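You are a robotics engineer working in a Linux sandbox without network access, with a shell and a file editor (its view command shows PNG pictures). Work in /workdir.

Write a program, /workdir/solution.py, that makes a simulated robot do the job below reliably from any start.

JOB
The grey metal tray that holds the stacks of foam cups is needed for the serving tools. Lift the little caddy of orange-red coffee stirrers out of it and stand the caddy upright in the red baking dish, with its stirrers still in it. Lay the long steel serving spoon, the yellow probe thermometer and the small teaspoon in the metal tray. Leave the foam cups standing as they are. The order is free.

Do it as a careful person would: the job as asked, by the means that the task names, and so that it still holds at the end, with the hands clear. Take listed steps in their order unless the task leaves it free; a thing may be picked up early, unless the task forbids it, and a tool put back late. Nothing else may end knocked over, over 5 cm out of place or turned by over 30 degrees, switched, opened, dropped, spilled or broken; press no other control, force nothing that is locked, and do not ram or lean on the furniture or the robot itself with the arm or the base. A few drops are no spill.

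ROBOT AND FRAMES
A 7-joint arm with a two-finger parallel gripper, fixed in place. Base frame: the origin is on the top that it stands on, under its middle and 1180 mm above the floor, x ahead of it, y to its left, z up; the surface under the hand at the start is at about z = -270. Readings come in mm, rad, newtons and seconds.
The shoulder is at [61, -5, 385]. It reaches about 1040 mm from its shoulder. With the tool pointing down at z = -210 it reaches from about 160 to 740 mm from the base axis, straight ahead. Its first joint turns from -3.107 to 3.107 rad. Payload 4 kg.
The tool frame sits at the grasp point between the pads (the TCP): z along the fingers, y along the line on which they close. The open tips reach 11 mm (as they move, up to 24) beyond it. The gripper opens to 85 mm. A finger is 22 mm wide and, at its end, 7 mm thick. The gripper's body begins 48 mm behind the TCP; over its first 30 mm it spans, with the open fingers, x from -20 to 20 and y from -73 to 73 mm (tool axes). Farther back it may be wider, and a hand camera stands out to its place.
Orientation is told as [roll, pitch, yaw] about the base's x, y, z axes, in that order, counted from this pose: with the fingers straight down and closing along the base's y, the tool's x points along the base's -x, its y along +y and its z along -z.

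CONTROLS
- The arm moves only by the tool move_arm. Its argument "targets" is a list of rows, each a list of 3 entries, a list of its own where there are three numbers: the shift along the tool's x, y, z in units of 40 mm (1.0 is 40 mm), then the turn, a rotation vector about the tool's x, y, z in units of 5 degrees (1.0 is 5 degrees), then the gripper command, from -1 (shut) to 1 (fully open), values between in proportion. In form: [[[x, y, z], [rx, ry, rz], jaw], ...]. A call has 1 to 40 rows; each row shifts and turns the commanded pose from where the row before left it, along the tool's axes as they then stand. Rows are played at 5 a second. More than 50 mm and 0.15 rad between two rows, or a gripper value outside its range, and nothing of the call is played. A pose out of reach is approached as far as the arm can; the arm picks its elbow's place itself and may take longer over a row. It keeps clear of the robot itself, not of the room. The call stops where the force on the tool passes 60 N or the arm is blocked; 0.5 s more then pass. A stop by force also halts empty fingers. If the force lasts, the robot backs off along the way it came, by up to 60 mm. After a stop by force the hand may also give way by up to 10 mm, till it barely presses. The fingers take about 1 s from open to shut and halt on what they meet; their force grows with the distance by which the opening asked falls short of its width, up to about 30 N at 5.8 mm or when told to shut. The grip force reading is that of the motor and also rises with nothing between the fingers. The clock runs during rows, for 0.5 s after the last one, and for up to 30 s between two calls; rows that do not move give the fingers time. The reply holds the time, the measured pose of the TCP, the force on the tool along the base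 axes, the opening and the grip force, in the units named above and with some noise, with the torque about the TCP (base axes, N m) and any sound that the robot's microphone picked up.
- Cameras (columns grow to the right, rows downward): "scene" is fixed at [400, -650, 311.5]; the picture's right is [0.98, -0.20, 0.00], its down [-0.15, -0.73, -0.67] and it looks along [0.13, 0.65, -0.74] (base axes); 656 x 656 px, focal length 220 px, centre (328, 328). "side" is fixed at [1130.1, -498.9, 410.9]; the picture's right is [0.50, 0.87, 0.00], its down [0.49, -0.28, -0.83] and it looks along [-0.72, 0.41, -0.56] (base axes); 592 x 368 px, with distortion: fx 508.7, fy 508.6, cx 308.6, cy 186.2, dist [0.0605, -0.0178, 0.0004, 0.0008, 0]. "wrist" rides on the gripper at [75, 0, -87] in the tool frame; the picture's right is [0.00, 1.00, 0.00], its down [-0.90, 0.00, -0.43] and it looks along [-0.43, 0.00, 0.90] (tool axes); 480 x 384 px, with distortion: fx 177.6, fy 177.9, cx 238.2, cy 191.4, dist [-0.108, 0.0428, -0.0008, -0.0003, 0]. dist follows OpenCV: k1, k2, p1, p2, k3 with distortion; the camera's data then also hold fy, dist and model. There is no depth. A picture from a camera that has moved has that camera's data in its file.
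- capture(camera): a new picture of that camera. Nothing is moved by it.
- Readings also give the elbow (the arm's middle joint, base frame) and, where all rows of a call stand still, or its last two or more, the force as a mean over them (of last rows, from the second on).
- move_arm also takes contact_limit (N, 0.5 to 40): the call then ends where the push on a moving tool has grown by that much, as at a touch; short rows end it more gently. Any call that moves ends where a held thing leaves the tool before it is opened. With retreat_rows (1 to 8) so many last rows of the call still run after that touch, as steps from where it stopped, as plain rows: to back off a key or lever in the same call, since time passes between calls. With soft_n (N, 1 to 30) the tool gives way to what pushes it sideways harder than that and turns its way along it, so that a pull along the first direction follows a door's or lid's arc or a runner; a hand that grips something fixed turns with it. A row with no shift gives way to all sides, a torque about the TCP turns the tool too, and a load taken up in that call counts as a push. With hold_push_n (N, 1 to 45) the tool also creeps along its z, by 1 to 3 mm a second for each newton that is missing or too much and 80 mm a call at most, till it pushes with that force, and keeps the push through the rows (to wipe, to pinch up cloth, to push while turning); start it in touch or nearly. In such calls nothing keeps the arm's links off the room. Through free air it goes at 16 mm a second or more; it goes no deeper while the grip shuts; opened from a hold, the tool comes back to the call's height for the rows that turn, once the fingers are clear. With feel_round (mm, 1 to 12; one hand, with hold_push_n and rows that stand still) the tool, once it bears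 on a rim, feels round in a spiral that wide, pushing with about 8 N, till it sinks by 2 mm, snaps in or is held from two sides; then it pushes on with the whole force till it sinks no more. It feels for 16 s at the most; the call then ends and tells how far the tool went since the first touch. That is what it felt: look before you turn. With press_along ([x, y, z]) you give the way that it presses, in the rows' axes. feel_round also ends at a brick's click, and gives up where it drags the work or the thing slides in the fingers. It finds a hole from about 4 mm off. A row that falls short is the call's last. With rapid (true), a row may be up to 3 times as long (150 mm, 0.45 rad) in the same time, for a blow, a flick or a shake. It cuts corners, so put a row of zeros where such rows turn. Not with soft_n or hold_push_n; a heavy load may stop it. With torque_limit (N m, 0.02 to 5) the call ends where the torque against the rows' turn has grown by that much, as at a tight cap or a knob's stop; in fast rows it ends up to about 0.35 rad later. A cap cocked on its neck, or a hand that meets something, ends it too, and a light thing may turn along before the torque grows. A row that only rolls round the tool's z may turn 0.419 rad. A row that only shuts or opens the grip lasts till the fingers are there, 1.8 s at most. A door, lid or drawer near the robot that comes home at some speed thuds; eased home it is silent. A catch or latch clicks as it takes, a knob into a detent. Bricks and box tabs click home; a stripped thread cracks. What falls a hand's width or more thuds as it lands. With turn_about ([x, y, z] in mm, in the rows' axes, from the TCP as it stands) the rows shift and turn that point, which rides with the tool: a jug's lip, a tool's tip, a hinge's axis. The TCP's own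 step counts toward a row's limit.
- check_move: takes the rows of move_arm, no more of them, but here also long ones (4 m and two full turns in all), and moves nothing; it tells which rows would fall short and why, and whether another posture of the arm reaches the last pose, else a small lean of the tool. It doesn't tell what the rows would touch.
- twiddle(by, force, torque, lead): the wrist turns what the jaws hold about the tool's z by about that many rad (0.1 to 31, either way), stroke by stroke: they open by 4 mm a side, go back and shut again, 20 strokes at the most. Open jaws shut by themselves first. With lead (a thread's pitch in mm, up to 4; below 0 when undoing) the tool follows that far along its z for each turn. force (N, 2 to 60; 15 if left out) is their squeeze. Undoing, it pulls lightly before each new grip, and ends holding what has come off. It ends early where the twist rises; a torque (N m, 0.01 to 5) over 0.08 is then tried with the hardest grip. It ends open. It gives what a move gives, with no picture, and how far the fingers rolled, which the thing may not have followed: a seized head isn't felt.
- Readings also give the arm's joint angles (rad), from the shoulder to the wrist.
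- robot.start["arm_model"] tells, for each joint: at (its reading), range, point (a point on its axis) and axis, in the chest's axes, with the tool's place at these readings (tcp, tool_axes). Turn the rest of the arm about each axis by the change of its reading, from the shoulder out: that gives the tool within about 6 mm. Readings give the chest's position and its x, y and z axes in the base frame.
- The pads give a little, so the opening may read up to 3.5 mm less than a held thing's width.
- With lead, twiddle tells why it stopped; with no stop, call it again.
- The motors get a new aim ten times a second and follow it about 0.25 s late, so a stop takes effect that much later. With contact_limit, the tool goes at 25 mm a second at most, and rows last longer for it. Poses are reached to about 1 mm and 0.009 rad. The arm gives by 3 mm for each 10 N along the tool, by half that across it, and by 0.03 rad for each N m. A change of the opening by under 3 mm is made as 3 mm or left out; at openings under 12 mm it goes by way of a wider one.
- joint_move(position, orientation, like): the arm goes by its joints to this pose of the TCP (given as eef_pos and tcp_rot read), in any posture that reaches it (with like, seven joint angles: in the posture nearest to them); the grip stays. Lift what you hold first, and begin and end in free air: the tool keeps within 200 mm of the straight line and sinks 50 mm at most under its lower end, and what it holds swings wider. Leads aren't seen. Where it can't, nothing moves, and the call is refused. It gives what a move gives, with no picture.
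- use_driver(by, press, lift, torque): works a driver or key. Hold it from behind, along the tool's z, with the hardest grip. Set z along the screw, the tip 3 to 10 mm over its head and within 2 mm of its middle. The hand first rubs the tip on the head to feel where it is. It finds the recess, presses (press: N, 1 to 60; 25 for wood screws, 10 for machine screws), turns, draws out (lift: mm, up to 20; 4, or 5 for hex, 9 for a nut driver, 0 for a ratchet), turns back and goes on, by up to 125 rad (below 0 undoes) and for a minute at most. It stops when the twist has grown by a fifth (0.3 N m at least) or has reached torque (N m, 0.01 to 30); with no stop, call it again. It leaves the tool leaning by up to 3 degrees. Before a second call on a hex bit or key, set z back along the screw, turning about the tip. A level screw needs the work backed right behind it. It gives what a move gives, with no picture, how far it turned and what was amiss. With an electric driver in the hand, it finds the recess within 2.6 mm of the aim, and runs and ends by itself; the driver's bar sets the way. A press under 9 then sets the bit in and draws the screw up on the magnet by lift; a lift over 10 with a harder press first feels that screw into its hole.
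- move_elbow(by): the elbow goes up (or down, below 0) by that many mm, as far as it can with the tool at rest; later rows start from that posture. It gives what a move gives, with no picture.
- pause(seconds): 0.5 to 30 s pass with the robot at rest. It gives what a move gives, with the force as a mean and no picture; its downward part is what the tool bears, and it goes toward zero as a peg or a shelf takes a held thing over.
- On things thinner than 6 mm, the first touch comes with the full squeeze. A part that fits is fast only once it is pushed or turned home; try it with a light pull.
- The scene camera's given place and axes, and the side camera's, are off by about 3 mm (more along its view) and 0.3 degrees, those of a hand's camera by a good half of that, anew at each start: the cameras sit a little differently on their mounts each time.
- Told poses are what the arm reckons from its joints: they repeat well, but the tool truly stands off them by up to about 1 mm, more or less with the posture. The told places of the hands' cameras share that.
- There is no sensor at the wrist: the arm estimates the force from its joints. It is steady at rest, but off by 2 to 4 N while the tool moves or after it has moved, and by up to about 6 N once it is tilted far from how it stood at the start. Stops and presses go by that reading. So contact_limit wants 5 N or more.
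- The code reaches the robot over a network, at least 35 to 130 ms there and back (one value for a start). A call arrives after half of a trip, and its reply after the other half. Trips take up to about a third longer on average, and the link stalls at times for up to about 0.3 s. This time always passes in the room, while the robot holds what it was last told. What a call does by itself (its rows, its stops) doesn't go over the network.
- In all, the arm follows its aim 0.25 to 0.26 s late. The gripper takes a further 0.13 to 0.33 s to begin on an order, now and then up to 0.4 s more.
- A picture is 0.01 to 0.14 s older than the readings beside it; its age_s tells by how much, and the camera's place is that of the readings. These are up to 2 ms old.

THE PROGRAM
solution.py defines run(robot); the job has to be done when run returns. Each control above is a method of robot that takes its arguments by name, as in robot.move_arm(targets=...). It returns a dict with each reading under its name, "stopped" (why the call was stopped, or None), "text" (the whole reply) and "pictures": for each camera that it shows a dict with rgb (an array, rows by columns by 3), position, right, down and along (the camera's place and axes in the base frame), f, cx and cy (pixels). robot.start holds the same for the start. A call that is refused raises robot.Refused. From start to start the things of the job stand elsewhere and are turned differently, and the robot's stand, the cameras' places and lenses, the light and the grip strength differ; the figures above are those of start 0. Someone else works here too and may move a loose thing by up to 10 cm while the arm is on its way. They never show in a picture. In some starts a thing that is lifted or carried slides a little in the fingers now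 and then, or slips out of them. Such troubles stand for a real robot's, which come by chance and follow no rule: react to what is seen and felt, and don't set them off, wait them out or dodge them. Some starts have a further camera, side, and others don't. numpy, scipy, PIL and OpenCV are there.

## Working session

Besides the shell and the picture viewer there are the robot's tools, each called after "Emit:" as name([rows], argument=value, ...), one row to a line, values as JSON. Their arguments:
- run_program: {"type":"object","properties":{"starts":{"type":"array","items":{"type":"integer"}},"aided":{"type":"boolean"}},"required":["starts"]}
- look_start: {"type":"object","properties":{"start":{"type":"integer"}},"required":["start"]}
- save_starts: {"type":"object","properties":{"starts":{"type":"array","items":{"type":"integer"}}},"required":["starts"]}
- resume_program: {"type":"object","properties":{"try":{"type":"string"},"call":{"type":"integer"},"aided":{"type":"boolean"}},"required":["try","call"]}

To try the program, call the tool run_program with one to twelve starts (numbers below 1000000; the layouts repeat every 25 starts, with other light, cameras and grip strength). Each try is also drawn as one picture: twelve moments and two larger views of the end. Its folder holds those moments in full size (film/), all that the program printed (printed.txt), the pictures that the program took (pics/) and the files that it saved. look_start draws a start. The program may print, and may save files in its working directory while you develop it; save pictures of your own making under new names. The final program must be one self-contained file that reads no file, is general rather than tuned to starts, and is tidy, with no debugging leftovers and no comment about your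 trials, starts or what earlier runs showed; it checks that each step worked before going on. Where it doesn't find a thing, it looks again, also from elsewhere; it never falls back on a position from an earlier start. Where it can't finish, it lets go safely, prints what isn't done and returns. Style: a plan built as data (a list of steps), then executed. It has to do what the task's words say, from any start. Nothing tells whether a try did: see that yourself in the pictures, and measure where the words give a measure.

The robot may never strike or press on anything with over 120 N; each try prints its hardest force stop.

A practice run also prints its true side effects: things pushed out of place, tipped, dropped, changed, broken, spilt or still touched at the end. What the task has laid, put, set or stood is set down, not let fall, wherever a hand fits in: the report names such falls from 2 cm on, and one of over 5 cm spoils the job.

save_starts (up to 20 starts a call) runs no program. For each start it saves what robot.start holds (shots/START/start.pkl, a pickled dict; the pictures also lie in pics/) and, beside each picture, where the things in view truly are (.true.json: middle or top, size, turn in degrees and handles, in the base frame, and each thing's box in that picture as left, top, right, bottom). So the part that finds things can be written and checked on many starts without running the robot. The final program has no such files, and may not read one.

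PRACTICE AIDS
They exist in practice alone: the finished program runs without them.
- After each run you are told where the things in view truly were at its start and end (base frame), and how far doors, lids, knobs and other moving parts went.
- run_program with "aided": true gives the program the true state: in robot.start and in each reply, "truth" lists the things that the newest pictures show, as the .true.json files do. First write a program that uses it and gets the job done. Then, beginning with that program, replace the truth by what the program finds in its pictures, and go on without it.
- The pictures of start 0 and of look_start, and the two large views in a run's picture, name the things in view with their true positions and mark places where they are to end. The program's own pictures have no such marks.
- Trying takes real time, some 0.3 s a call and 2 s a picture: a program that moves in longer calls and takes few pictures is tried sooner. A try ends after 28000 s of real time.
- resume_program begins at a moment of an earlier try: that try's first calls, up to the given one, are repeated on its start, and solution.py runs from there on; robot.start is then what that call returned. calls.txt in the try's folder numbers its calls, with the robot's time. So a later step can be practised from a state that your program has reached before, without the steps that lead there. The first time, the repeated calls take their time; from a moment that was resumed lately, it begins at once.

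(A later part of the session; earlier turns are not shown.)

View /tmp/m.png

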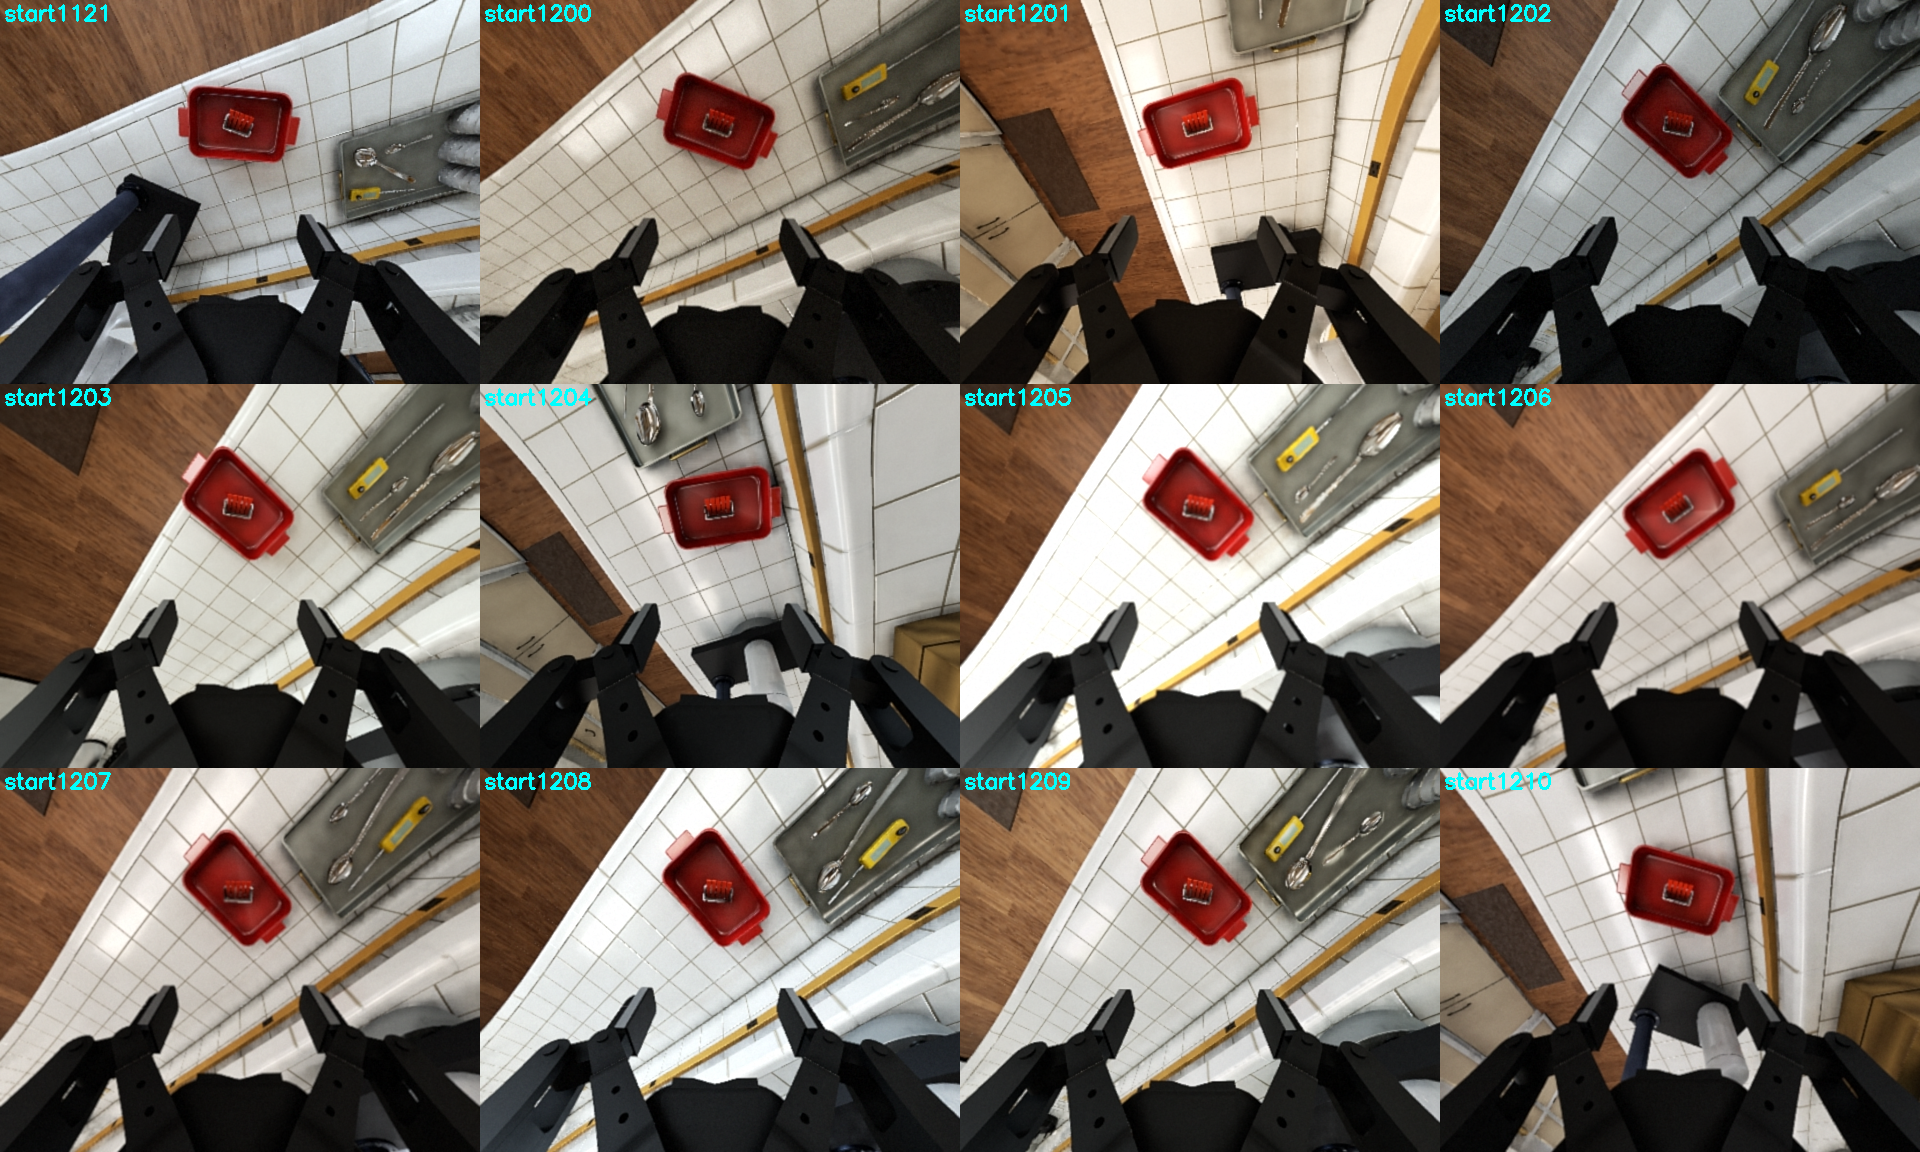

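```bash
cd /workdir && sed -n 420,860p solution.py
```

```text
    return sum(values * weights for values, weights in layers) / (weight + 1e-6), weight


def overlaid(views, patch, kind):
    samples = [view.sample(patch.points) for view in views]
    return [(shade(kind, rgb), seen.astype(np.float32)) for rgb, seen in samples]


class Scene:
    """What is known of the counter and the things on it."""

    def __init__(self):
        self.level = None       # height of the counter
        self.felt = False       # whether the fingers have felt that height
        self.counter = None     # its frame: at the foot of the wall, with x toward the front edge
        self.places = {}
        self.certain = set()    # the things that have been seen clearly at their places

    @property
    def doubt(self):
        """How far the counter's height may be off."""
        return 4. if self.felt else 9.

    def obstacles(self, *without):
        stand = STAND + [0, 0, 0, 0, 0, 0, -self.level, -self.level, 0]
        things = [blocks_at(place, thing.blocks) for thing, place in self.places.items() if thing not in without]
        return np.vstack([blocks_at(self.counter, BAR), stand] + things)

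    def on_counter(self, xy, inset=0.):
        across = relative(self.counter, xy)[..., 0]
        return (across > inset) & (across < COUNTER_DEPTH - inset)

    def container_at(self, points):
        for container, place in self.places.items():
            if container.floor and (np.abs(relative(place, points[..., :2])) < np.add(container.floor[:2], 6)).all():
                return container
        return None

    def container_of(self, thing):
        return self.container_at(placed(self.places[thing], thing.balls))

    def contents(self, container):
        return [thing for thing in UTENSILS if thing in self.places and self.container_of(thing) is container]

    def foot(self, thing, place=None):
        """The height on which a thing stands, at its own place or another."""
        container = None if thing.floor else self.container_at(self.places[thing] if place is None else place)
        return self.level + (container.floor[2] if container else 0)

    def touched(self, rise):
        """Take note that the counter was felt so much higher than thought."""
        self.level, self.felt = self.level + rise, True
        return rise

    def sighted(self, thing, views):
        """Until the counter is felt, correct its height by close views of a thing; how much higher it is."""
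        _, score, rise = self.fit(thing, views, self.places[thing], with_height=True)
        rise = 0. if self.felt or score < thing.sure else np.clip(rise, -self.doubt, self.doubt)
        self.level += rise
        return rise

    def find_level(self, views, around):
        """The counter's height: that at which the views agree on a red patch of the dish's size."""
        best = (0., None)
        for z in around[2] - np.arange(200., 950., 15.):
            patch = Patch((*around[:2], 0), 900, 12, z)
            mean, seen = merged(overlaid(views, patch, "red"))
            red = (mean * seen / (seen + 1)) ** 2
            blob = cv2.GaussianBlur(red, (0, 0), 4) - cv2.GaussianBlur(red, (0, 0), 8)
            if blob.max() > best[0]:
                best = (blob.max(), patch.points.reshape(-1, 3)[blob.argmax()])
        if best[1] is None:
            return False
        self.level = best[1][2] - 35
        self.places[DISH] = self.find(DISH, views, best[1][:2], 80)[0]
        return self.settle_level(views)

    def settle_level(self, views):
        self.places[DISH], score, rise = self.fit(DISH, views, self.places[DISH], with_height=True)
        self.level += rise
        return score > DISH.sure

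    def find_counter(self, views):
        """The counter's frame, from its front edge over the brown floor and the strip on its wall."""
        centre = self.places[DISH][:2]
        top, strip = (Patch((*centre, 0), 800, 5, self.level + z) for z in (0, STRIP_HEIGHT))
        spots = (top.points[..., :2] - centre).reshape(-1, 2)
        layers = overlaid(views, top, "brown")
        maps = ((np.max([values * seen for values, seen in layers], 0) + merged(layers)[0]) / 2,
                merged(overlaid(views, strip, "brown"))[0])
        depth = round(COUNTER_DEPTH / 2)

        def best_offset(yaw):
            bins = np.round(spots @ unit(yaw) / 2).astype(int) + 600
            floor, wood = (np.r_[0, np.cumsum(np.bincount(bins, values.ravel(), 1200))] for values in maps)
            wall = np.arange(600 - depth, 600)

            def band(sums, start, end):
                return (sums[wall + end] - sums[wall + start]) / (end - start)

            score = (band(floor, depth, depth + 8) - band(floor, depth - 8, depth) + band(floor, depth, depth + 40)
                     - band(floor, 20, depth) - band(floor, -40, 0)
                     + band(wood, 4, 14) - (band(wood, -21, -6) + band(wood, 24, 39)) / 2)
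            return score.max(), yaw, (wall[score.argmax()] - 600.5) * 2

        _, yaw, _ = max(best_offset(yaw) for yaw in np.radians(np.arange(0, 360, 2)))
        _, yaw, offset = max(best_offset(yaw + turn) for turn in np.radians(np.arange(-2, 2.1, 0.2)))
        self.counter = np.r_[unit(yaw) * (offset + centre @ unit(yaw)), wrap(yaw)]

    @property
    def middle(self):
        """The middle of the counter's depth, abreast of the dish."""
        return compose(self.counter, (COUNTER_DEPTH / 2, relative(self.counter, self.places[DISH][:2])[1], 0))

    def find_joints(self, views):
        """Set the counter's frame exactly, on a crossing of the joints between its tiles."""
        patch = Patch(self.middle, (COUNTER_DEPTH / 2 - 25, 600), 2, self.level)
        busy, weight = merged([(busyness(rgb, weight > 0, patch.cell), weight)
                               for _, rgb, weight in self.samples(views, patch, self.obstacles())])

        def crossing(frame):
            bins = np.round(relative(frame, patch.points[..., :2])).astype(int).reshape(-1, 2).T % TILE
            combs = [np.divide(*[gaussian_filter1d(np.bincount(row, values.ravel(), TILE), 2, mode="wrap")
                                 for values in (busy * weight, weight + 1e-6)]) for row in bins]
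            shift = (np.argmax(combs, 1) + TILE / 2) % TILE - TILE / 2
            return np.max(combs, 1).sum(), tuple(compose(frame, (*shift, 0)))

        pivot = self.middle
        frames = [compose(pivot + (0, 0, turn), (-COUNTER_DEPTH / 2, 0, 0)) for turn in np.linspace(-0.02, 0.02, 21)]
        self.counter = np.array(max(map(crossing, frames))[1])

    def search(self, thing, views, empty=()):
        """Look for a thing all over the counter, but not at the empty places; the score of what is found."""
        place, score = self.find(thing, views, self.middle[:2], (COUNTER_DEPTH / 2, 900), empty)
        if score > thing.faint:
            self.places[thing] = place
        if score > thing.sure:
            self.certain.add(thing)
        return score

    def search_loose(self, views, empty):
        """Look anew for the loose things that are not certain, so that a wrong guess at one cannot hide another."""
        lost = [thing for thing in LOOSE_THINGS if thing not in self.certain]
        self.places = {thing: place for thing, place in self.places.items() if thing not in lost}
        for thing in lost:
            self.search(thing, views, empty.get(thing, ()))

    def update(self, thing, views):
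        """Look for a thing near its last place; the score of what is found."""
        last = self.places[thing]
        place, score = self.find(thing, views, last[:2], 130)
        if thing in STEEL_SPOONS:
            del self.places[thing]
            if self.rivals_seen(thing, views, place, score):
                place, score = self.find(thing, views, last[:2], 130)
        self.places[thing] = place if score > 0.6 * thing.sure else last
        return score

    def rivals_seen(self, spoon, views, place, score):
        """Take note of other utensils that show more clearly than a spoon at its place; whether any are new there."""
        news = False
        for rival in UTENSILS:
            if rival is not spoon:
                other, its_score = self.find(rival, views, place[:2], 110)
                known = rival in self.places and rival.apart(other, self.places[rival]) < 10
                if its_score / rival.sure > max(score / spoon.sure, 1) and not known:
                    self.places[rival], news = other, True
                    self.certain.add(rival)
        return news

    def moves_seen(self, things, views):
        """Take note of those of the things that clearly lie elsewhere now; whether there are any."""
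        news = False
        for thing in things:
            old = self.places[thing]
            place, score = self.find(thing, views, old[:2], 130)
            if score > max(thing.sure, 1.5 * self.fit(thing, views, old, tethered=True)[1]):
                self.places[thing], news = place, True
        return news

    def still_there(self, thing, views):
        """Whether the views show a thing where it was. A container counts as there unless they show it elsewhere."""
        place, score, _ = self.fit(thing, views, self.places[thing], tethered=True)
        if not thing.floor:
            return score > 0.6 * thing.sure and thing.apart(place, self.places[thing]) < 12
        other, better = self.find(thing, views, place[:2], 110)
        return better < max(thing.sure, 1.5 * score) or np.hypot(*(other - self.places[thing])[:2]) < 20

    def likeness(self, thing, taken, lifted):
        """How alike, from -1 to 1, a held thing looks to the hand's camera as it was taken and as it hangs."""
        place, foot = self.places[thing], self.foot(thing)
        patch = Patch(place, thing.radius, 1, foot + thing.height)
        part, details = patch.covered(blocks_at(place, thing.blocks), foot, taken.place), []
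        for view in (taken, lifted):
            rgb, seen = view.sample(patch.points + view.place - taken.place)
            details.append(np.subtract(*[cv2.GaussianBlur(np.log(rgb + 0.15), (0, 0), blur) for blur in (1, 5)]))
            part &= seen
        return np.corrcoef([detail[part].ravel() for detail in details])[0, 1]

    def samples(self, views, patch, hiding):
        """For each view that shows the patch: the view, its colours, and the weight of each cell."""
        for view in views:
            rgb, seen = view.sample(patch.points)
            if self.counter is not None:
                seen &= self.on_counter(patch.points[..., :2], -30) & ~patch.covered(hiding, self.level, view.place)
            seen = cv2.erode(seen.astype(np.uint8), disc(5, patch.cell)) > 0
            if seen.any():
                way = view.place - patch.points
                yield view, rgb, (seen * 300 ** 2 * way[..., 2] / np.linalg.norm(way, axis=-1) ** 3).astype(np.float32)

    def unlined(self, patch, eye):
        """Where contrast across and along the counter is not that of its joints, its edge or the floor."""
        ground = eye[:2] + (patch.points[..., :2] - eye[:2]) * (eye[2] - self.level) / (eye[2] - patch.z)
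        ground = relative(self.counter, ground)
        width = 8 + np.linalg.norm(patch.points - eye, axis=-1, keepdims=True) / 180
        free = np.abs((ground + TILE / 2) % TILE - TILE / 2) > width
        floors = [blocks_at(place, block(0, 0, *np.add(thing.floor[:2], 12), 3))[0]
                  for thing, place in self.places.items() if thing.floor]
        free |= patch.covered(floors, self.level, eye)[..., None]
        return free & (ground[..., :1] < COUNTER_DEPTH - np.array([14, 3]))

    def layers(self, thing, views, patch, place=None):
        """For each view of the patch: the view, the thing's shades, and the weight of each cell."""
        hiding = None if self.counter is None else self.obstacles(thing)
        if thing.floor and hiding is not None:
            hiding = tall(hiding if place is None else np.vstack([hiding, blocks_at(place, thing.blocks)]))
        return [(view, {kind: busyness(rgb, weight > 0, patch.cell, self.unlined(patch, view.place))
                        if kind == "busy" else shade(kind, rgb) for kind in dict(thing.marks)}, weight)
                for view, rgb, weight in self.samples(views, patch, hiding)]

    def guesses(self, thing, views, around, half):
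        """The likeliest places for a thing within a rectangle."""
        cell = thing.blur / 1.6
        patch = Patch((*around, 0 if self.counter is None else self.counter[2]), np.add(half, thing.radius), cell,
                      self.level + thing.height)
        layers = self.layers(thing, views, patch)
        if not layers:
            return []
        maps = {kind: merged([(shades[kind], weight) for _, shades, weight in layers])[0].astype(np.float32)
                for kind in dict(thing.marks)}
        if thing.floor:
            unseen = sum(weight for _, _, weight in layers) == 0
            nearest = tuple(distance_transform_edt(unseen, return_distances=False, return_indices=True))
            maps = {kind: values[nearest] for kind, values in maps.items()}
        size = int(thing.radius / cell) + 6
        peaks = []
        yaws = np.arange(0, np.pi if thing.floor else 2 * np.pi, np.clip(thing.blur / thing.radius, 0.065, 0.13))
        if thing is TRAY and TRAY in self.places:
            yaws = self.places[TRAY][2] - patch.place[2] + np.linspace(-0.65, 0.65, 21)
        for yaw in yaws:
            parts = []
            for kind, probes in thing.marks:
                stencil = np.zeros((2 * size + 1, 2 * size + 1), np.float32)
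                for points, sign in zip(probe_pairs(probes, 1.3 * thing.blur), (1, -1)):
                    column, row = np.round(turned(points[:, :2], yaw) / cell + size).astype(int).T
                    np.add.at(stencil, (row, column), sign / len(points))
                parts.append(cv2.filter2D(maps[kind], -1, cv2.GaussianBlur(stencil, (0, 0), 0.7),
                                          borderType=cv2.BORDER_REPLICATE))
            match = agreed(parts)
            for _ in range(2):
                _, score, _, (column, row) = cv2.minMaxLoc(match)
                peaks.append((score, np.r_[patch.points[row, column, :2], patch.place[2] + yaw]))
                cv2.circle(match, (column, row), size, 0, -1)
        guesses = []
        for _, place in sorted(peaks, key=lambda peak: -peak[0]):
            new = all(np.hypot(*(place - other)[:2]) > 4 * thing.blur or abs(wrap(place[2] - other[2])) > 0.4
                      for other in guesses)
            if new and len(guesses) < 7 and self.possible(thing, place):
                guesses.append(place)
        return guesses

    def possible(self, thing, place):
        """Whether a thing at that place would rest on the counter, clear of the wall and in front of the robot."""
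        if self.counter is None:
            return True
        border = np.vstack([placed(place, probes[:, :3]) for _, probes in thing.marks])
        middle = border[:, :2].mean(0)
        return (self.on_counter(middle) and 200 < np.hypot(*middle) < 1400 and abs(np.arctan2(*middle[::-1])) < 2.1
                and relative(self.counter, border[:, :2])[:, 0].min() > -20)

    def cups_seen(self, views, place):
        """How much busier the floor of a tray at that place is where its cups would hide it than elsewhere."""
        patch = Patch(place, np.subtract(TRAY.floor[:2], 10), 2, self.level + 10)
        cups, floor = [(0, 0)], [(0, 0)]
        for view, rgb, weight in self.samples(views, patch, tall(self.obstacles(TRAY))):
            busy = busyness(rgb, weight > 0, patch.cell)
            hidden = patch.covered(blocks_at(place, tall(TRAY.blocks)), self.level, view.place)
            near = cv2.dilate(hidden.astype(np.uint8), disc(12, patch.cell)) > 0
            for sums, part in ((cups, weight * hidden), (floor, weight * ~near)):
                sums.append(((busy * part).sum() / (part.sum() + 1e-6), part.sum()))
        return merged(cups)[0] - merged(floor)[0]

    def wooden(self, thing, views, place):
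        """Whether the bowl of a spoon at that place is brown all over."""
        middle, _, _, _, half_width = thing.blocks[-1, :5]
        patch = Patch(compose(place, (middle, 0, 0)), half_width / 2, 2, self.level + 10)
        return merged([(0, 0)] + [(shade("brown", rgb).mean(), weight.mean())
                                  for _, rgb, weight in self.samples(views, patch, [])])[0] > 0.8

    def find(self, thing, views, around, half, empty=()):
        """The best place for a thing within a rectangle, and its score."""
        guesses = self.guesses(thing, views, around, half)
        if thing is TRAY and TRAY not in self.places:
            fits = [self.fit(thing, views, place + (0, 0, turn)) for place in guesses for turn in (0, np.pi)]
            fits = [(place, score + 0.5 * self.cups_seen(views, place)) for place, score, _ in fits]
        else:
            fits = [self.fit(thing, views, place)[:2] for place in guesses]
        if thing in STEEL_SPOONS:
            fits = [(place, score) for place, score in fits if not self.wooden(thing, views, place)]
        fits = [(place, score) for place, score in fits if all(thing.apart(place, other) > 25 for other in empty)]
        return max(fits, key=lambda found: found[1], default=(np.r_[around, 0], 0.))

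    def fit(self, thing, views, place, with_height=False, tethered=False):
        """Settle a thing's outline into the views: its place, its score, and how much higher it stands.

        A tethered outline loses score by moving away from the given place.
        """
        yaw = 0 if self.counter is None else self.counter[2]
        foot = self.foot(thing, place)
        patch = Patch((*place[:2], yaw), thing.radius + 60, thing.blur / 5, foot + 10)
        layers = self.layers(thing, views, patch, place)
        state, score = np.r_[place, foot], 0.
        moves = combos(*[(-1, 0, 1)] * 3, (-1, 0, 1) if with_height else (0,)) * [1, 1, 1 / thing.radius, 1]
        for reach, step in thing.blur * np.array([(1.5, 1), (1.1, 0.5), (0.8, 0.25), (0.8, 0.1)]):
            for _ in range(6):
                tries = state + moves * step
                scores = self.scores(thing, layers, patch, tries, reach)
                scores -= 0.008 * tethered * thing.apart(tries[:, :3], place)
                if scores.max() <= scores[len(moves) // 2]:
                    break
                state = tries[scores.argmax()]
            score = scores.max()
        return np.r_[state[:2], wrap(state[2])], float(score), state[3] - foot

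    def scores(self, thing, layers, patch, states, reach):
        """For states (x, y, yaw, foot): the contrast across the borders of the thing's parts."""
        parts = []
        for kind, probes in thing.marks:
            pairs = [placed(states[:, :3], points, states[:, 3:]) for points in probe_pairs(probes, reach)]
            outward = np.tile(turned(probes[:, 3:5], states[0, 2]), (2, 1))
            sights = [(0, np.zeros(pairs[0].shape[:2]))]
            for view, shades, weights in layers:
                inner, outer = (patch.cells(points, view.place) for points in pairs)
                way = view.place - pairs[0][0]
                facing = np.sign((way[:, :2] * outward).sum(1) - 0.2 * way[:, 2])
                weight = np.minimum(*[cv2.remap(weights, at, None, cv2.INTER_NEAREST) for at in (inner, outer)])
                contrast = np.subtract(*[cv2.remap(shades[kind], at, None, cv2.INTER_LINEAR) for at in (inner, outer)])
                sights.append((contrast, weight * (facing * np.tile(probes[:, 6], 2) >= 0)))
            contrast, weight = merged(sights)
            shown = np.minimum(weight * (thing.blur / 2) ** 2, 1)
            parts.append((contrast * shown).mean(1) / (shown.mean(1) + 0.25))
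        return agreed(parts)


def probe_pairs(probes, reach):
    """Points just inside and just outside an outline, at half of the reach and at all of it."""
    outward = np.column_stack([probes[:, 3:5], np.zeros(len(probes))])
    inner = [probes[:, :3] - outward * depth for depth in (np.minimum(reach / 2, probes[:, 5:6]), probes[:, 5:6])]
    outer = [probes[:, :3] + outward * reach * part for part in (0.5, 1)]
    return np.vstack(inner), np.vstack(outer)


# ---------------------------------------------------------------- planning

SHOULDER = np.array([60., 0., 385.])
UPPER_ARM, FOREARM, HAND = 421., 314.5, 309.5
POLE_TURN = 2.0   # of the first joint, where the upper arm meets the pole of the stand
SAFE_INSET = 110.   # from the counter's front edge, for a thing that is lifted
COUNTER = block(0, 0, 4000, 4000, 0, bottom=-500, margin=-2)
ANY_CUPS = block(0, 0, 4000, 4000, max(top for _, _, top in CUP_STACKS), margin=20)


def bearing(points):
    return np.arctan2(points[..., 1] - SHOULDER[1], points[..., 0] - SHOULDER[0])


def untwisted(poses, twist=0.):
    """The same poses, with headings counted so that the wrist's twist is nearest to the given one."""
    poses = np.array(poses, float)
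    poses[..., 3] = bearing(poses) + twist + wrap(poses[..., 3] - bearing(poses) - twist)
    return poses


def hand_at(place, height, inner):
    """Poses given in the frame of a thing, as they lie with the thing at a place and height."""
    x, y, heading = np.moveaxis(compose(place, inner[..., [0, 1, 3]]), -1, 0)
    parts = np.broadcast_arrays(x, y, height + inner[..., 2], heading, inner[..., 4], inner[..., 5])
    return untwisted(np.stack(parts, -1))


def between(start, end, step, turn):
    count = max(np.linalg.norm((end - start)[:3]) / step, np.linalg.norm((end - start)[3:]) / turn, 1)
    return np.linspace(start, end, int(np.ceil(count)) + 1)


def posture(poses):
    """With the elbow up and the fingers in the plane of the arm: how far each pose lies inside the arm's
    reach, its joint angles, and balls that fill the forearm."""
    axes = tool_axes(poses)
    along = axes[..., 2]
    wrist = poses[:, :3] - HAND * along
    span = np.linalg.norm(wrist - SHOULDER, axis=1)
    way = (wrist - SHOULDER) / span[:, None]
    apart = np.maximum(np.linalg.norm(np.cross(way, along), axis=1), 1e-9)
    normal = np.cross(way, along) / apart[:, None]
    rise = np.arccos(np.clip((UPPER_ARM ** 2 + span ** 2 - FOREARM ** 2) / (2 * UPPER_ARM * span), -1, 1))[:, None]
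    upper = way * np.cos(rise) + np.cross(way, normal) * np.sin(rise)
    elbow = SHOULDER + UPPER_ARM * upper

    def angle(start, end, about):
        return np.arctan2((np.cross(start, end) * about).sum(1), (start * end).sum(1))

    facing = bearing(wrist)
    left = np.column_stack([unit(facing + np.pi / 2), 0 * facing])
    turn = facing + wrap(2 * (bearing(elbow) - facing)) / 2
    hinge = np.column_stack([unit(turn + np.pi / 2), 0 * turn])
    bend, twist = angle(wrist - elbow, along, normal), poses[:, 3] - facing
    twist += wrap(angle(-axes[..., 1], normal, along) - twist)
    joints = np.column_stack([turn, angle(UP[:3], upper, hinge), angle(normal, hinge, upper),
                              angle(upper, wrist - elbow, normal), 0 * turn, bend, twist])
    slack = np.min([727 - span, span - 255, 300 * (apart - 0.08), 100 * (1.2 - np.abs(angle(left, normal, way))),
                    200 * (1.95 - np.abs(bend)), 100 * (2.8 - np.abs(twist)),
                    200 * (2.3 - np.abs(facing)), 200 * (POLE_TURN - turn)], 0)
    centres = np.linspace(wrist, elbow, 7, axis=1)
    return slack, joints, np.concatenate([centres, np.full(centres.shape[:2] + (1,), 52.)], -1)


def sway(start, end):
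    """How far the TCP leaves the straight line while the joints go from one posture to another."""
    joints = np.array([start, np.add(start, end) / 2, end])
    axes, places = Rotation.identity(), 0
    for length, angles in zip((UPPER_ARM, FOREARM, HAND), np.split(joints[:, :6] * [1, 1, -1, 1, -1, 1], 3, 1)):
        axes = axes * Rotation.from_euler("ZY", angles)
        places = places + axes.apply((0, 0, length))
    return np.linalg.norm(places[1] - (places[0] + places[2]) / 2)


def hops(start, end):
    """Poses that lead from one pose to another, so close together that the joints can take the hand along."""
    for count in range(len(between(start, end, 120, 0.55)), len(between(start, end, 20, 0.1)) + 1):
        poses = np.linspace(start, end, count)
```

```bash
cd /workdir && sed -n 860,1200p solution.py
```

```text
        poses = np.linspace(start, end, count)
        joints = posture(poses)[1]
        if max(map(sway, joints, joints[1:])) < 6:
            break
    return poses[1:]


def room(scene, poses, balls, blocks):
    """The room that the forearm and the balls on the tool have at each pose."""
    return gap(np.concatenate([carried(poses, balls), posture(poses)[2]], 1), blocks, scene.level)


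def room_above(scene, poses, balls, blocks):
    """The least room on the way straight down to each pose: the blocks count as reaching that much lower."""
    return room(scene, poses, balls, blocks - [0, 0, 0, 0, 0, 0, 70, 0, 0])


def hazards(scene, *without):
    return np.vstack([scene.obstacles(*without), COUNTER if TRAY in scene.places else ANY_CUPS])


def strain(margin, wanted):
    """A cost that is nil for a margin as wide as wanted, and infinite for none."""
    return np.where(margin < 0, np.inf, np.maximum(wanted - margin, 0) ** 2 / wanted)


def effort(poses):
    slack, joints, _ = posture(poses)
    return strain(slack, 30) + 2 * joints[:, 6] ** 2 + 6 * joints[:, 2] ** 2


def tip_drop(poses, opening):
    """How far the lowest corner of the fingertips lies under the TCP."""
    return np.abs(tool_axes(poses)[..., 2, :]) @ [11, opening / 2 + 7, tip_reach(opening)]


def tips_at(poses, opening, width):
    """Poses moved so that the fingertips, not the TCP, stand at the given spots while they shut."""
    poses = poses.copy()
    poses[:, :2] -= tool_axes(poses)[:, :2, 2] * (tip_reach(width) - 6)
    poses[:, 2] += np.maximum(tip_drop(poses, opening), tip_drop(poses, width))
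    return poses


@dataclass(frozen=True)
class Hold:
    thing: Thing
    grip: Grip
    inner: np.ndarray   # the hand's pose in the thing's frame

    @property
    def balls(self):
        """The hand and the thing, both as it was taken and as it hangs after a slide, in the tool's frame."""
        own = np.vstack([self.thing.balls, self.thing.balls - self.thing.sag * UP[:4]])
        centres = (own[:, :3] - self.inner[:3]) @ tool_axes(self.inner)
        return np.vstack([hand_balls(self.grip.width), np.column_stack([centres, own[:, 3]])])

    @property
    def release(self):
        return min(self.grip.width + 14, FULL_OPEN)

    def place(self, pose):
        """Where the thing is when the hand is at a pose."""
        yaw = pose[3] - self.inner[3]
        return np.r_[pose[:2] - turned(self.inner[:2], yaw), wrap(yaw)]


def holds_of(scene, thing, place):
    """The ways to take a thing that lies at a place, with their costs, the best first."""
    found = []
    others, own = scene.obstacles(thing), np.vstack([blocks_at(place, thing.blocks), COUNTER])
    for rank, grip in enumerate(thing.grips):
        leans = np.arange(-grip.lean, grip.lean + 0.01, 0.1)
        rolls = np.unique(np.linspace(-grip.roll, grip.roll, 7))
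        spot, flip, lean, roll = combos(range(len(grip.at)), (0, 1), leans, rolls).T
        inner = tips_at(np.column_stack([np.take(grip.at, spot.astype(int)), 0 * spot, 0 * spot + grip.tips,
                                         grip.across + np.pi * flip, lean, roll]), grip.opening, grip.width)
        poses = hand_at(place, scene.foot(thing), inner)
        costs = (effort(poses) + effort(poses + 70 * UP) + 60 * rank + 5 * spot + 8 * flip
                 + np.where(lean > 0, 40, 120) * lean ** 2 + 900 * roll ** 2)
        usable = np.isfinite(costs)
        if usable.any():
            inner, poses, costs, balls = inner[usable], poses[usable], costs[usable], hand_balls(grip.opening)
            free = room_above(scene, poses, balls, others)
            costs += 3 * strain(free, 15) + strain(room(scene, poses, balls, own), 1)
            found += [(cost, Hold(thing, grip, pose)) for cost, pose in zip(costs, inner) if np.isfinite(cost)]
    return sorted(found, key=lambda item: item[0])


def goals_in(scene, thing, container):
    """The places where a thing has room on a container's floor, and their costs."""
    half_x, half_y, floor = container.floor
    if thing in UTENSILS:
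        yaws = np.radians([side + turn for side in (-90, 90) for turn in (-40, -18, -12, -6, 0, 6, 12, 18, 40)])
        spots = combos(np.arange(-100, 101, 8), np.arange(-40, 141, 6), yaws)
        costs = 0.2 * thing.radius * np.abs(np.cos(spots[:, 2])) - 0.08 * np.abs(spots[:, 0])
    else:
        spots = combos((-30, -15, 0, 15, 30), (-10, 0, 10), np.radians(np.arange(0, 360, 15)))
        costs = 0.3 * np.abs(spots[:, 0]) + 0.8 * np.abs(spots[:, 1]) + 5 * np.abs(np.sin(spots[:, 2]))
    inside = (np.abs(placed(spots, thing.balls)[..., :2]) < (half_x, half_y)).all((1, 2))
    places, costs = compose(scene.places[container], spots[inside]), costs[inside]
    free = gap(placed(places, thing.balls, scene.level + floor), scene.obstacles(thing), scene.level)
    costs = costs + 4 * strain(free, 22)
    return places[np.isfinite(costs)], costs[np.isfinite(costs)]


def plan_transfer(scene, holds, container):
    """Of the holds and of all places in the container, the best pair: the hold and the pose to let go at."""
    if not holds:
        return None
    thing = holds[0][1].thing
    places, place_costs = goals_in(scene, thing, container)
    best, tried = (np.inf, None), set()
    for hold_cost, hold in holds:
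        kind = (hold.grip, *np.round(hold.inner[3:5], 2))
        if kind in tried or not len(places) or hold_cost + place_costs.min() >= best[0]:
            continue
        tried.add(kind)
        level_hand = hold.inner * [1, 0, 1, 1, 1, 0] if hold.inner[5] else hold.inner
        poses = hand_at(places, scene.level + container.floor[2], level_hand)
        swing = np.abs(poses[:, 3] - hand_at(scene.places[thing], 0, hold.inner)[3])
        costs = hold_cost + place_costs + effort(poses) + effort(poses + 70 * UP) + 4 * swing
        for batch in np.array_split(np.argsort(costs), len(costs) // 100 + 1):
            if costs[batch[0]] >= best[0]:
                break
            free = room_above(scene, poses[batch], hand_balls(hold.release), scene.obstacles(thing))
            totals = costs[batch] + 3 * strain(free, 20)
            if totals.min() < best[0]:
                best = (totals.min(), (hold, poses[batch[totals.argmin()]]))
    return best[1]


def plan_inset(scene, hold, pose):
    """The pose at which a thing is taken, moved as far in from the counter's front edge as is wise and clear."""
    inset = COUNTER_DEPTH - relative(scene.counter, scene.places[hold.thing][:2])[0]
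    steps = combos(np.arange(0, max(SAFE_INSET - inset, 1), 10), (0, -25, 25, -50, 50))
    steps = steps[np.abs(steps[:, 1]) <= steps[:, 0]]
    ends = pose + np.pad(-turned(steps, scene.counter[2]), ((0, 0), (0, 4)))
    balls, others = np.vstack([hold.balls, hand_balls(hold.grip.opening)]), scene.obstacles(hold.thing)
    free = np.min([room_above(scene, poses, balls, others) for poses in np.linspace(pose, ends, 6)[1:]], 0)
    costs = effort(ends) + 3 * strain(free, 20) - steps[:, 0] + 0.1 * np.abs(steps[:, 1])
    return ends[costs.argmin()]


def plan_pull(scene, thing):
    """How to draw a far thing nearer with the shut fingertips: the pose behind it and the pose at the end."""
    place, grip = scene.places[thing], thing.grips[0]
    spot = compose(place, (grip.at[-1], 0, 0))
    across = place[2] + np.copysign(np.pi / 2, np.sin(bearing(spot) - place[2]))
    turn, lean, beyond, way = combos(np.arange(-0.6, 0.61, 0.15), np.arange(0.2, 1.11, 0.1),
                                     grip.width / 2 + np.arange(16, 70, 6), (-0.4, 0, 0.4)).T
    hooks = untwisted(tips_at(np.column_stack([spot[:2] + beyond[:, None] * unit(across), 0 * lean + scene.level + 3,
                                               across + turn, lean, 0 * lean]), 0, 0))
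    shifts = np.column_stack([-unit(across + way), np.zeros((len(way), 4))])
    ends = hooks + shifts * (beyond - grip.width / 2 + 60)[:, None]
    moved = place + shifts[:, :3] * 80
    balls, others = hand_balls(0), scene.obstacles(thing)
    own = blocks_at(place, thing.blocks)
    costs = (effort(hooks) + effort(hooks + 60 * UP) + 30 * (lean ** 2 + turn ** 2) + 0.1 * beyond
             + 20 * np.abs(wrap(across + way - bearing(spot)))
             + strain(room(scene, hooks, balls, own), 5) + strain(room(scene, hooks, balls, COUNTER), 1)
             + strain(np.minimum(*[room_above(scene, poses, balls, others) for poses in (hooks, ends)]), 15)
             + strain(gap(placed(moved, thing.balls, scene.level), others, scene.level) + 25, 45))
    costs[~scene.on_counter(ends[:, :2], 10)] = np.inf
    if not np.isfinite(costs.min()):
        raise Trouble(f"the {thing.name} is out of reach")
    return hooks[costs.argmin()], ends[costs.argmin()], moved[costs.argmin()]


def plan_look(scene, start, target, height, balls, used=()):
    """A pose from which the hand's camera sees a spot from about that height, away from the used eyes."""
    turn, lean, rise = combos(np.arange(-2.4, 2.5, 0.3), np.arange(0, 0.8, 0.15), (0, 40, 90, 160, 260)).T
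    heading, high = bearing(target) + turn, height + rise
    eyes = np.column_stack([target[:2] - unit(heading) * (high * np.tan(lean - 0.08))[:, None], scene.level + high])
    poses = np.column_stack([eyes, heading, lean, 0 * lean])
    poses[:, :3] -= tool_axes(poses) @ CAMERA_AT
    poses, blocks = untwisted(poses), hazards(scene)
    sight = np.linspace(np.r_[target[:2], scene.level], eyes, 12, axis=1)
    sight = np.concatenate([sight, np.broadcast_to(np.linspace(50, 5, 12)[:, None], (len(eyes), 12, 1))], -1)
    costs = (effort(poses) + 2 * strain(room(scene, poses, balls, blocks) - 10, 35) + 150 * lean ** 2 + 0.25 * rise
             + 4 * np.abs(poses[:, 3] - start[3])
             + np.maximum(-gap(sight, tall(scene.obstacles()), scene.level), 0))
    for eye in used:
        costs += np.maximum(110 - np.linalg.norm(eyes - eye, axis=1), 0)
    return poses[costs.argmin()] if np.isfinite(costs.min()) else None


def plan_route(scene, start, goal, balls, blocks, climb):
    """Waypoints from one pose to another: up, over, straight or by a lane along the counter, and down.

    climb is the cost of each mm of height, against 1 for each mm of the way.
    """
    ends = np.array([start, goal])
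    least_room = min(room(scene, ends, balls, blocks).min(), 0) - 1
    least_slack = min(posture(ends)[0].min(), 0) - 3

    def strains(poses):
        reached = strain(posture(poses)[0] - least_slack, 1)
        return reached + strain(room(scene, poses, balls, blocks) - least_room, 30)

    @lru_cache(maxsize=None)
    def length(a, b):
        return np.linalg.norm(np.subtract(b, a) * [1, 1, 1, 60, 60, 60])

    @lru_cache(maxsize=None)
    def toll(a, b):
        return 0.1 * max(length(a, b), 1) * strains(between(np.array(a), np.array(b), 15, 0.1)).mean()

    start, goal = tuple(start), tuple(goal)
    first, last = relative(scene.counter, ends[:, :2])[:, 1]
    grid = combos(np.arange(90, COUNTER_DEPTH, 45), np.linspace(0, 1, 4), (0, 0.5, 1))
    spots = placed(scene.counter, np.column_stack([grid[:, 0], first + grid[:, 1] * (last - first), 0 * grid[:, 0]]))
    lanes = np.column_stack([spots, ends[0, 3:] + grid[:, 2:] * (ends[1] - ends[0])[3:]])
    ahead = grid[None] - grid[:, None]
    follows = (ahead[..., 0] == 0) & (ahead[..., 1] > 0) & (ahead[..., 2] >= 0)
    routes = []
    for z in np.unique(np.maximum(scene.level + np.array([60, 80, 100, 125, 160, 220, 300, 380, 450, 540]),
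                                  ends[:, 2].min())):
        over_start, over_goal = ((*pose[:2], max(z, pose[2]), *pose[3:]) for pose in (start, goal))
        exits = [tuple(over_start + np.r_[shift, 0, 0, 0, 0]) for shift in combos((0, -45, 45), (0, -45, 45))]
        leave = min(exits, key=lambda pose: toll(start, pose) + 2 * length(over_start, pose))
        fixed = climb * z + toll(start, leave) + toll(over_goal, goal) + length(start, leave) + length(over_goal, goal)
        free = np.isfinite(strains(lanes + z * UP))
        vias = [tuple(pose) for pose in lanes + z * UP]
        detours = ([[]] + [[vias[k]] for k in np.flatnonzero(free)]
                   + [[vias[j], vias[k]] for j, k in np.argwhere(follows & free & free[:, None])])
        for detour in detours:
            stops = [leave, *detour, over_goal]
            routes.append((fixed + sum(map(length, stops, stops[1:])) + 40 * len(detour), stops))
    best = (np.inf, None)
    for cost, stops in sorted(routes):
        if cost >= best[0]:
            break
        for k in (-2, 0, 1)[:len(stops) - 1]:
            cost += toll(stops[k], stops[k + 1]) if cost < best[0] else 0
        if cost < best[0]:
            best = (cost, stops + [goal])
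    if best[1] is None:
        raise NoWay("there is no clear way for the hand")
    return np.array(best[1])


# ---------------------------------------------------------------- the robot

class Arm:
    """The robot's controls in terms of poses."""

    def __init__(self, robot):
        self.robot, self.reading = robot, robot.start
        self.asked = FULL_OPEN      # the opening that the fingers are told to have
        self.open_air = -np.inf     # the height from which nothing stands near the hand

    @property
    def opening(self):
        return float(self.reading["opening"])

    @property
    def pose(self):
        axes = Rotation.from_euler("xyz", self.reading["tcp_rot"]).as_matrix() * [-1, -1, 1]
        angles = Rotation.from_matrix(axes).as_euler("ZYX") * [1, -1, 1]
        joints = self.reading["joint angles"]
        return untwisted(np.r_[self.reading["eef_pos"], angles], joints[4] + joints[6])

    def row(self, shift=(0., 0., 0.), turn=(0., 0., 0.)):
        return [[float(mm) / 40 for mm in shift], [float(np.degrees(rad)) / 5 for rad in turn],
                2 * self.asked / FULL_OPEN - 1]

    def rows(self, start, end, step):
        poses = between(start, end, step, min(0.003 * step + 0.02, 0.13))
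        axes = tool_axes(poses)
        shifts = np.einsum("nji,nj->ni", axes[:-1], np.diff(poses[:, :3], axis=0))
        turns = Rotation.from_matrix(axes[:-1].transpose(0, 2, 1) @ axes[1:]).as_rotvec()
        return [self.row(shift, turn) for shift, turn in zip(shifts, turns)]

    def play(self, rows, **limits):
        """Play rows; returns why they were stopped, if they were."""
        for first in range(0, len(rows), 40):
            self.reading = self.robot.move_arm(targets=rows[first:first + 40], **limits)
            if self.reading["stopped"]:
                return self.reading["stopped"]
        return None

    def move(self, pose, step, **limits):
        """Go straight to a pose, by so many mm a row."""
        return self.play(self.rows(self.pose, pose, step) + [self.row()], **limits)

    def is_at(self, pose, within=5.):
        miss = self.pose - pose
        return np.linalg.norm(miss[:3]) < within and np.abs(wrap(miss[3:])).max() < within / 100

    def follow(self, pose, step):
        """Go straight to a pose, and see that the hand is there."""
        for _ in range(2):
            stopped = self.move(pose, step)
            if stopped or self.is_at(pose, 2.5):
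                break
        if stopped or not self.is_at(pose):
            raise Trouble(stopped or "the arm fell short of a pose")

    def hop(self, pose):
        """Go to a pose close by through the joints, which keeps the arm in its planned posture.

        From another posture that would swing the hand about, so low down it then goes straight instead.
        """
        joints = posture(pose[None])[1][0]
        if pose[2] < self.open_air and sway(self.reading["joint angles"], joints) > 10:
            return self.move(pose, 20)
        angles = Rotation.from_matrix(tool_axes(pose) * [-1, 1, -1]).as_euler("xyz")
        try:
            self.reading = self.robot.joint_move(position=pose[:3].tolist(), orientation=angles.tolist(),
                                                 like=joints.tolist())
        except self.robot.Refused:
            return self.move(pose, 20)
        return self.reading["stopped"]

    def travel(self, path):
        """Go through waypoints in free air."""
        for goal in path:
            for pose in [] if self.is_at(goal, 2) else hops(self.pose, goal):
                stopped = self.hop(pose)
                if stopped:
                    raise Trouble(stopped)
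        if not self.is_at(path[-1], 2.5):
            self.follow(path[-1], 10)

    def feel_down(self, pose, expected):
        """Go gently down to a pose till the hand touches. A touch above the expected height is tried twice."""
        touched = self.move(pose, 4, contact_limit=6)
        for _ in range(3):
            height = self.pose[2]
            if not touched or height < expected:
                break
            touched = self.move(pose, 2, contact_limit=6)
            if height - self.pose[2] < 3:
                break
        return bool(touched)

    def set_opening(self, opening):
        self.asked = opening
        self.play([self.row()] * 3)
```

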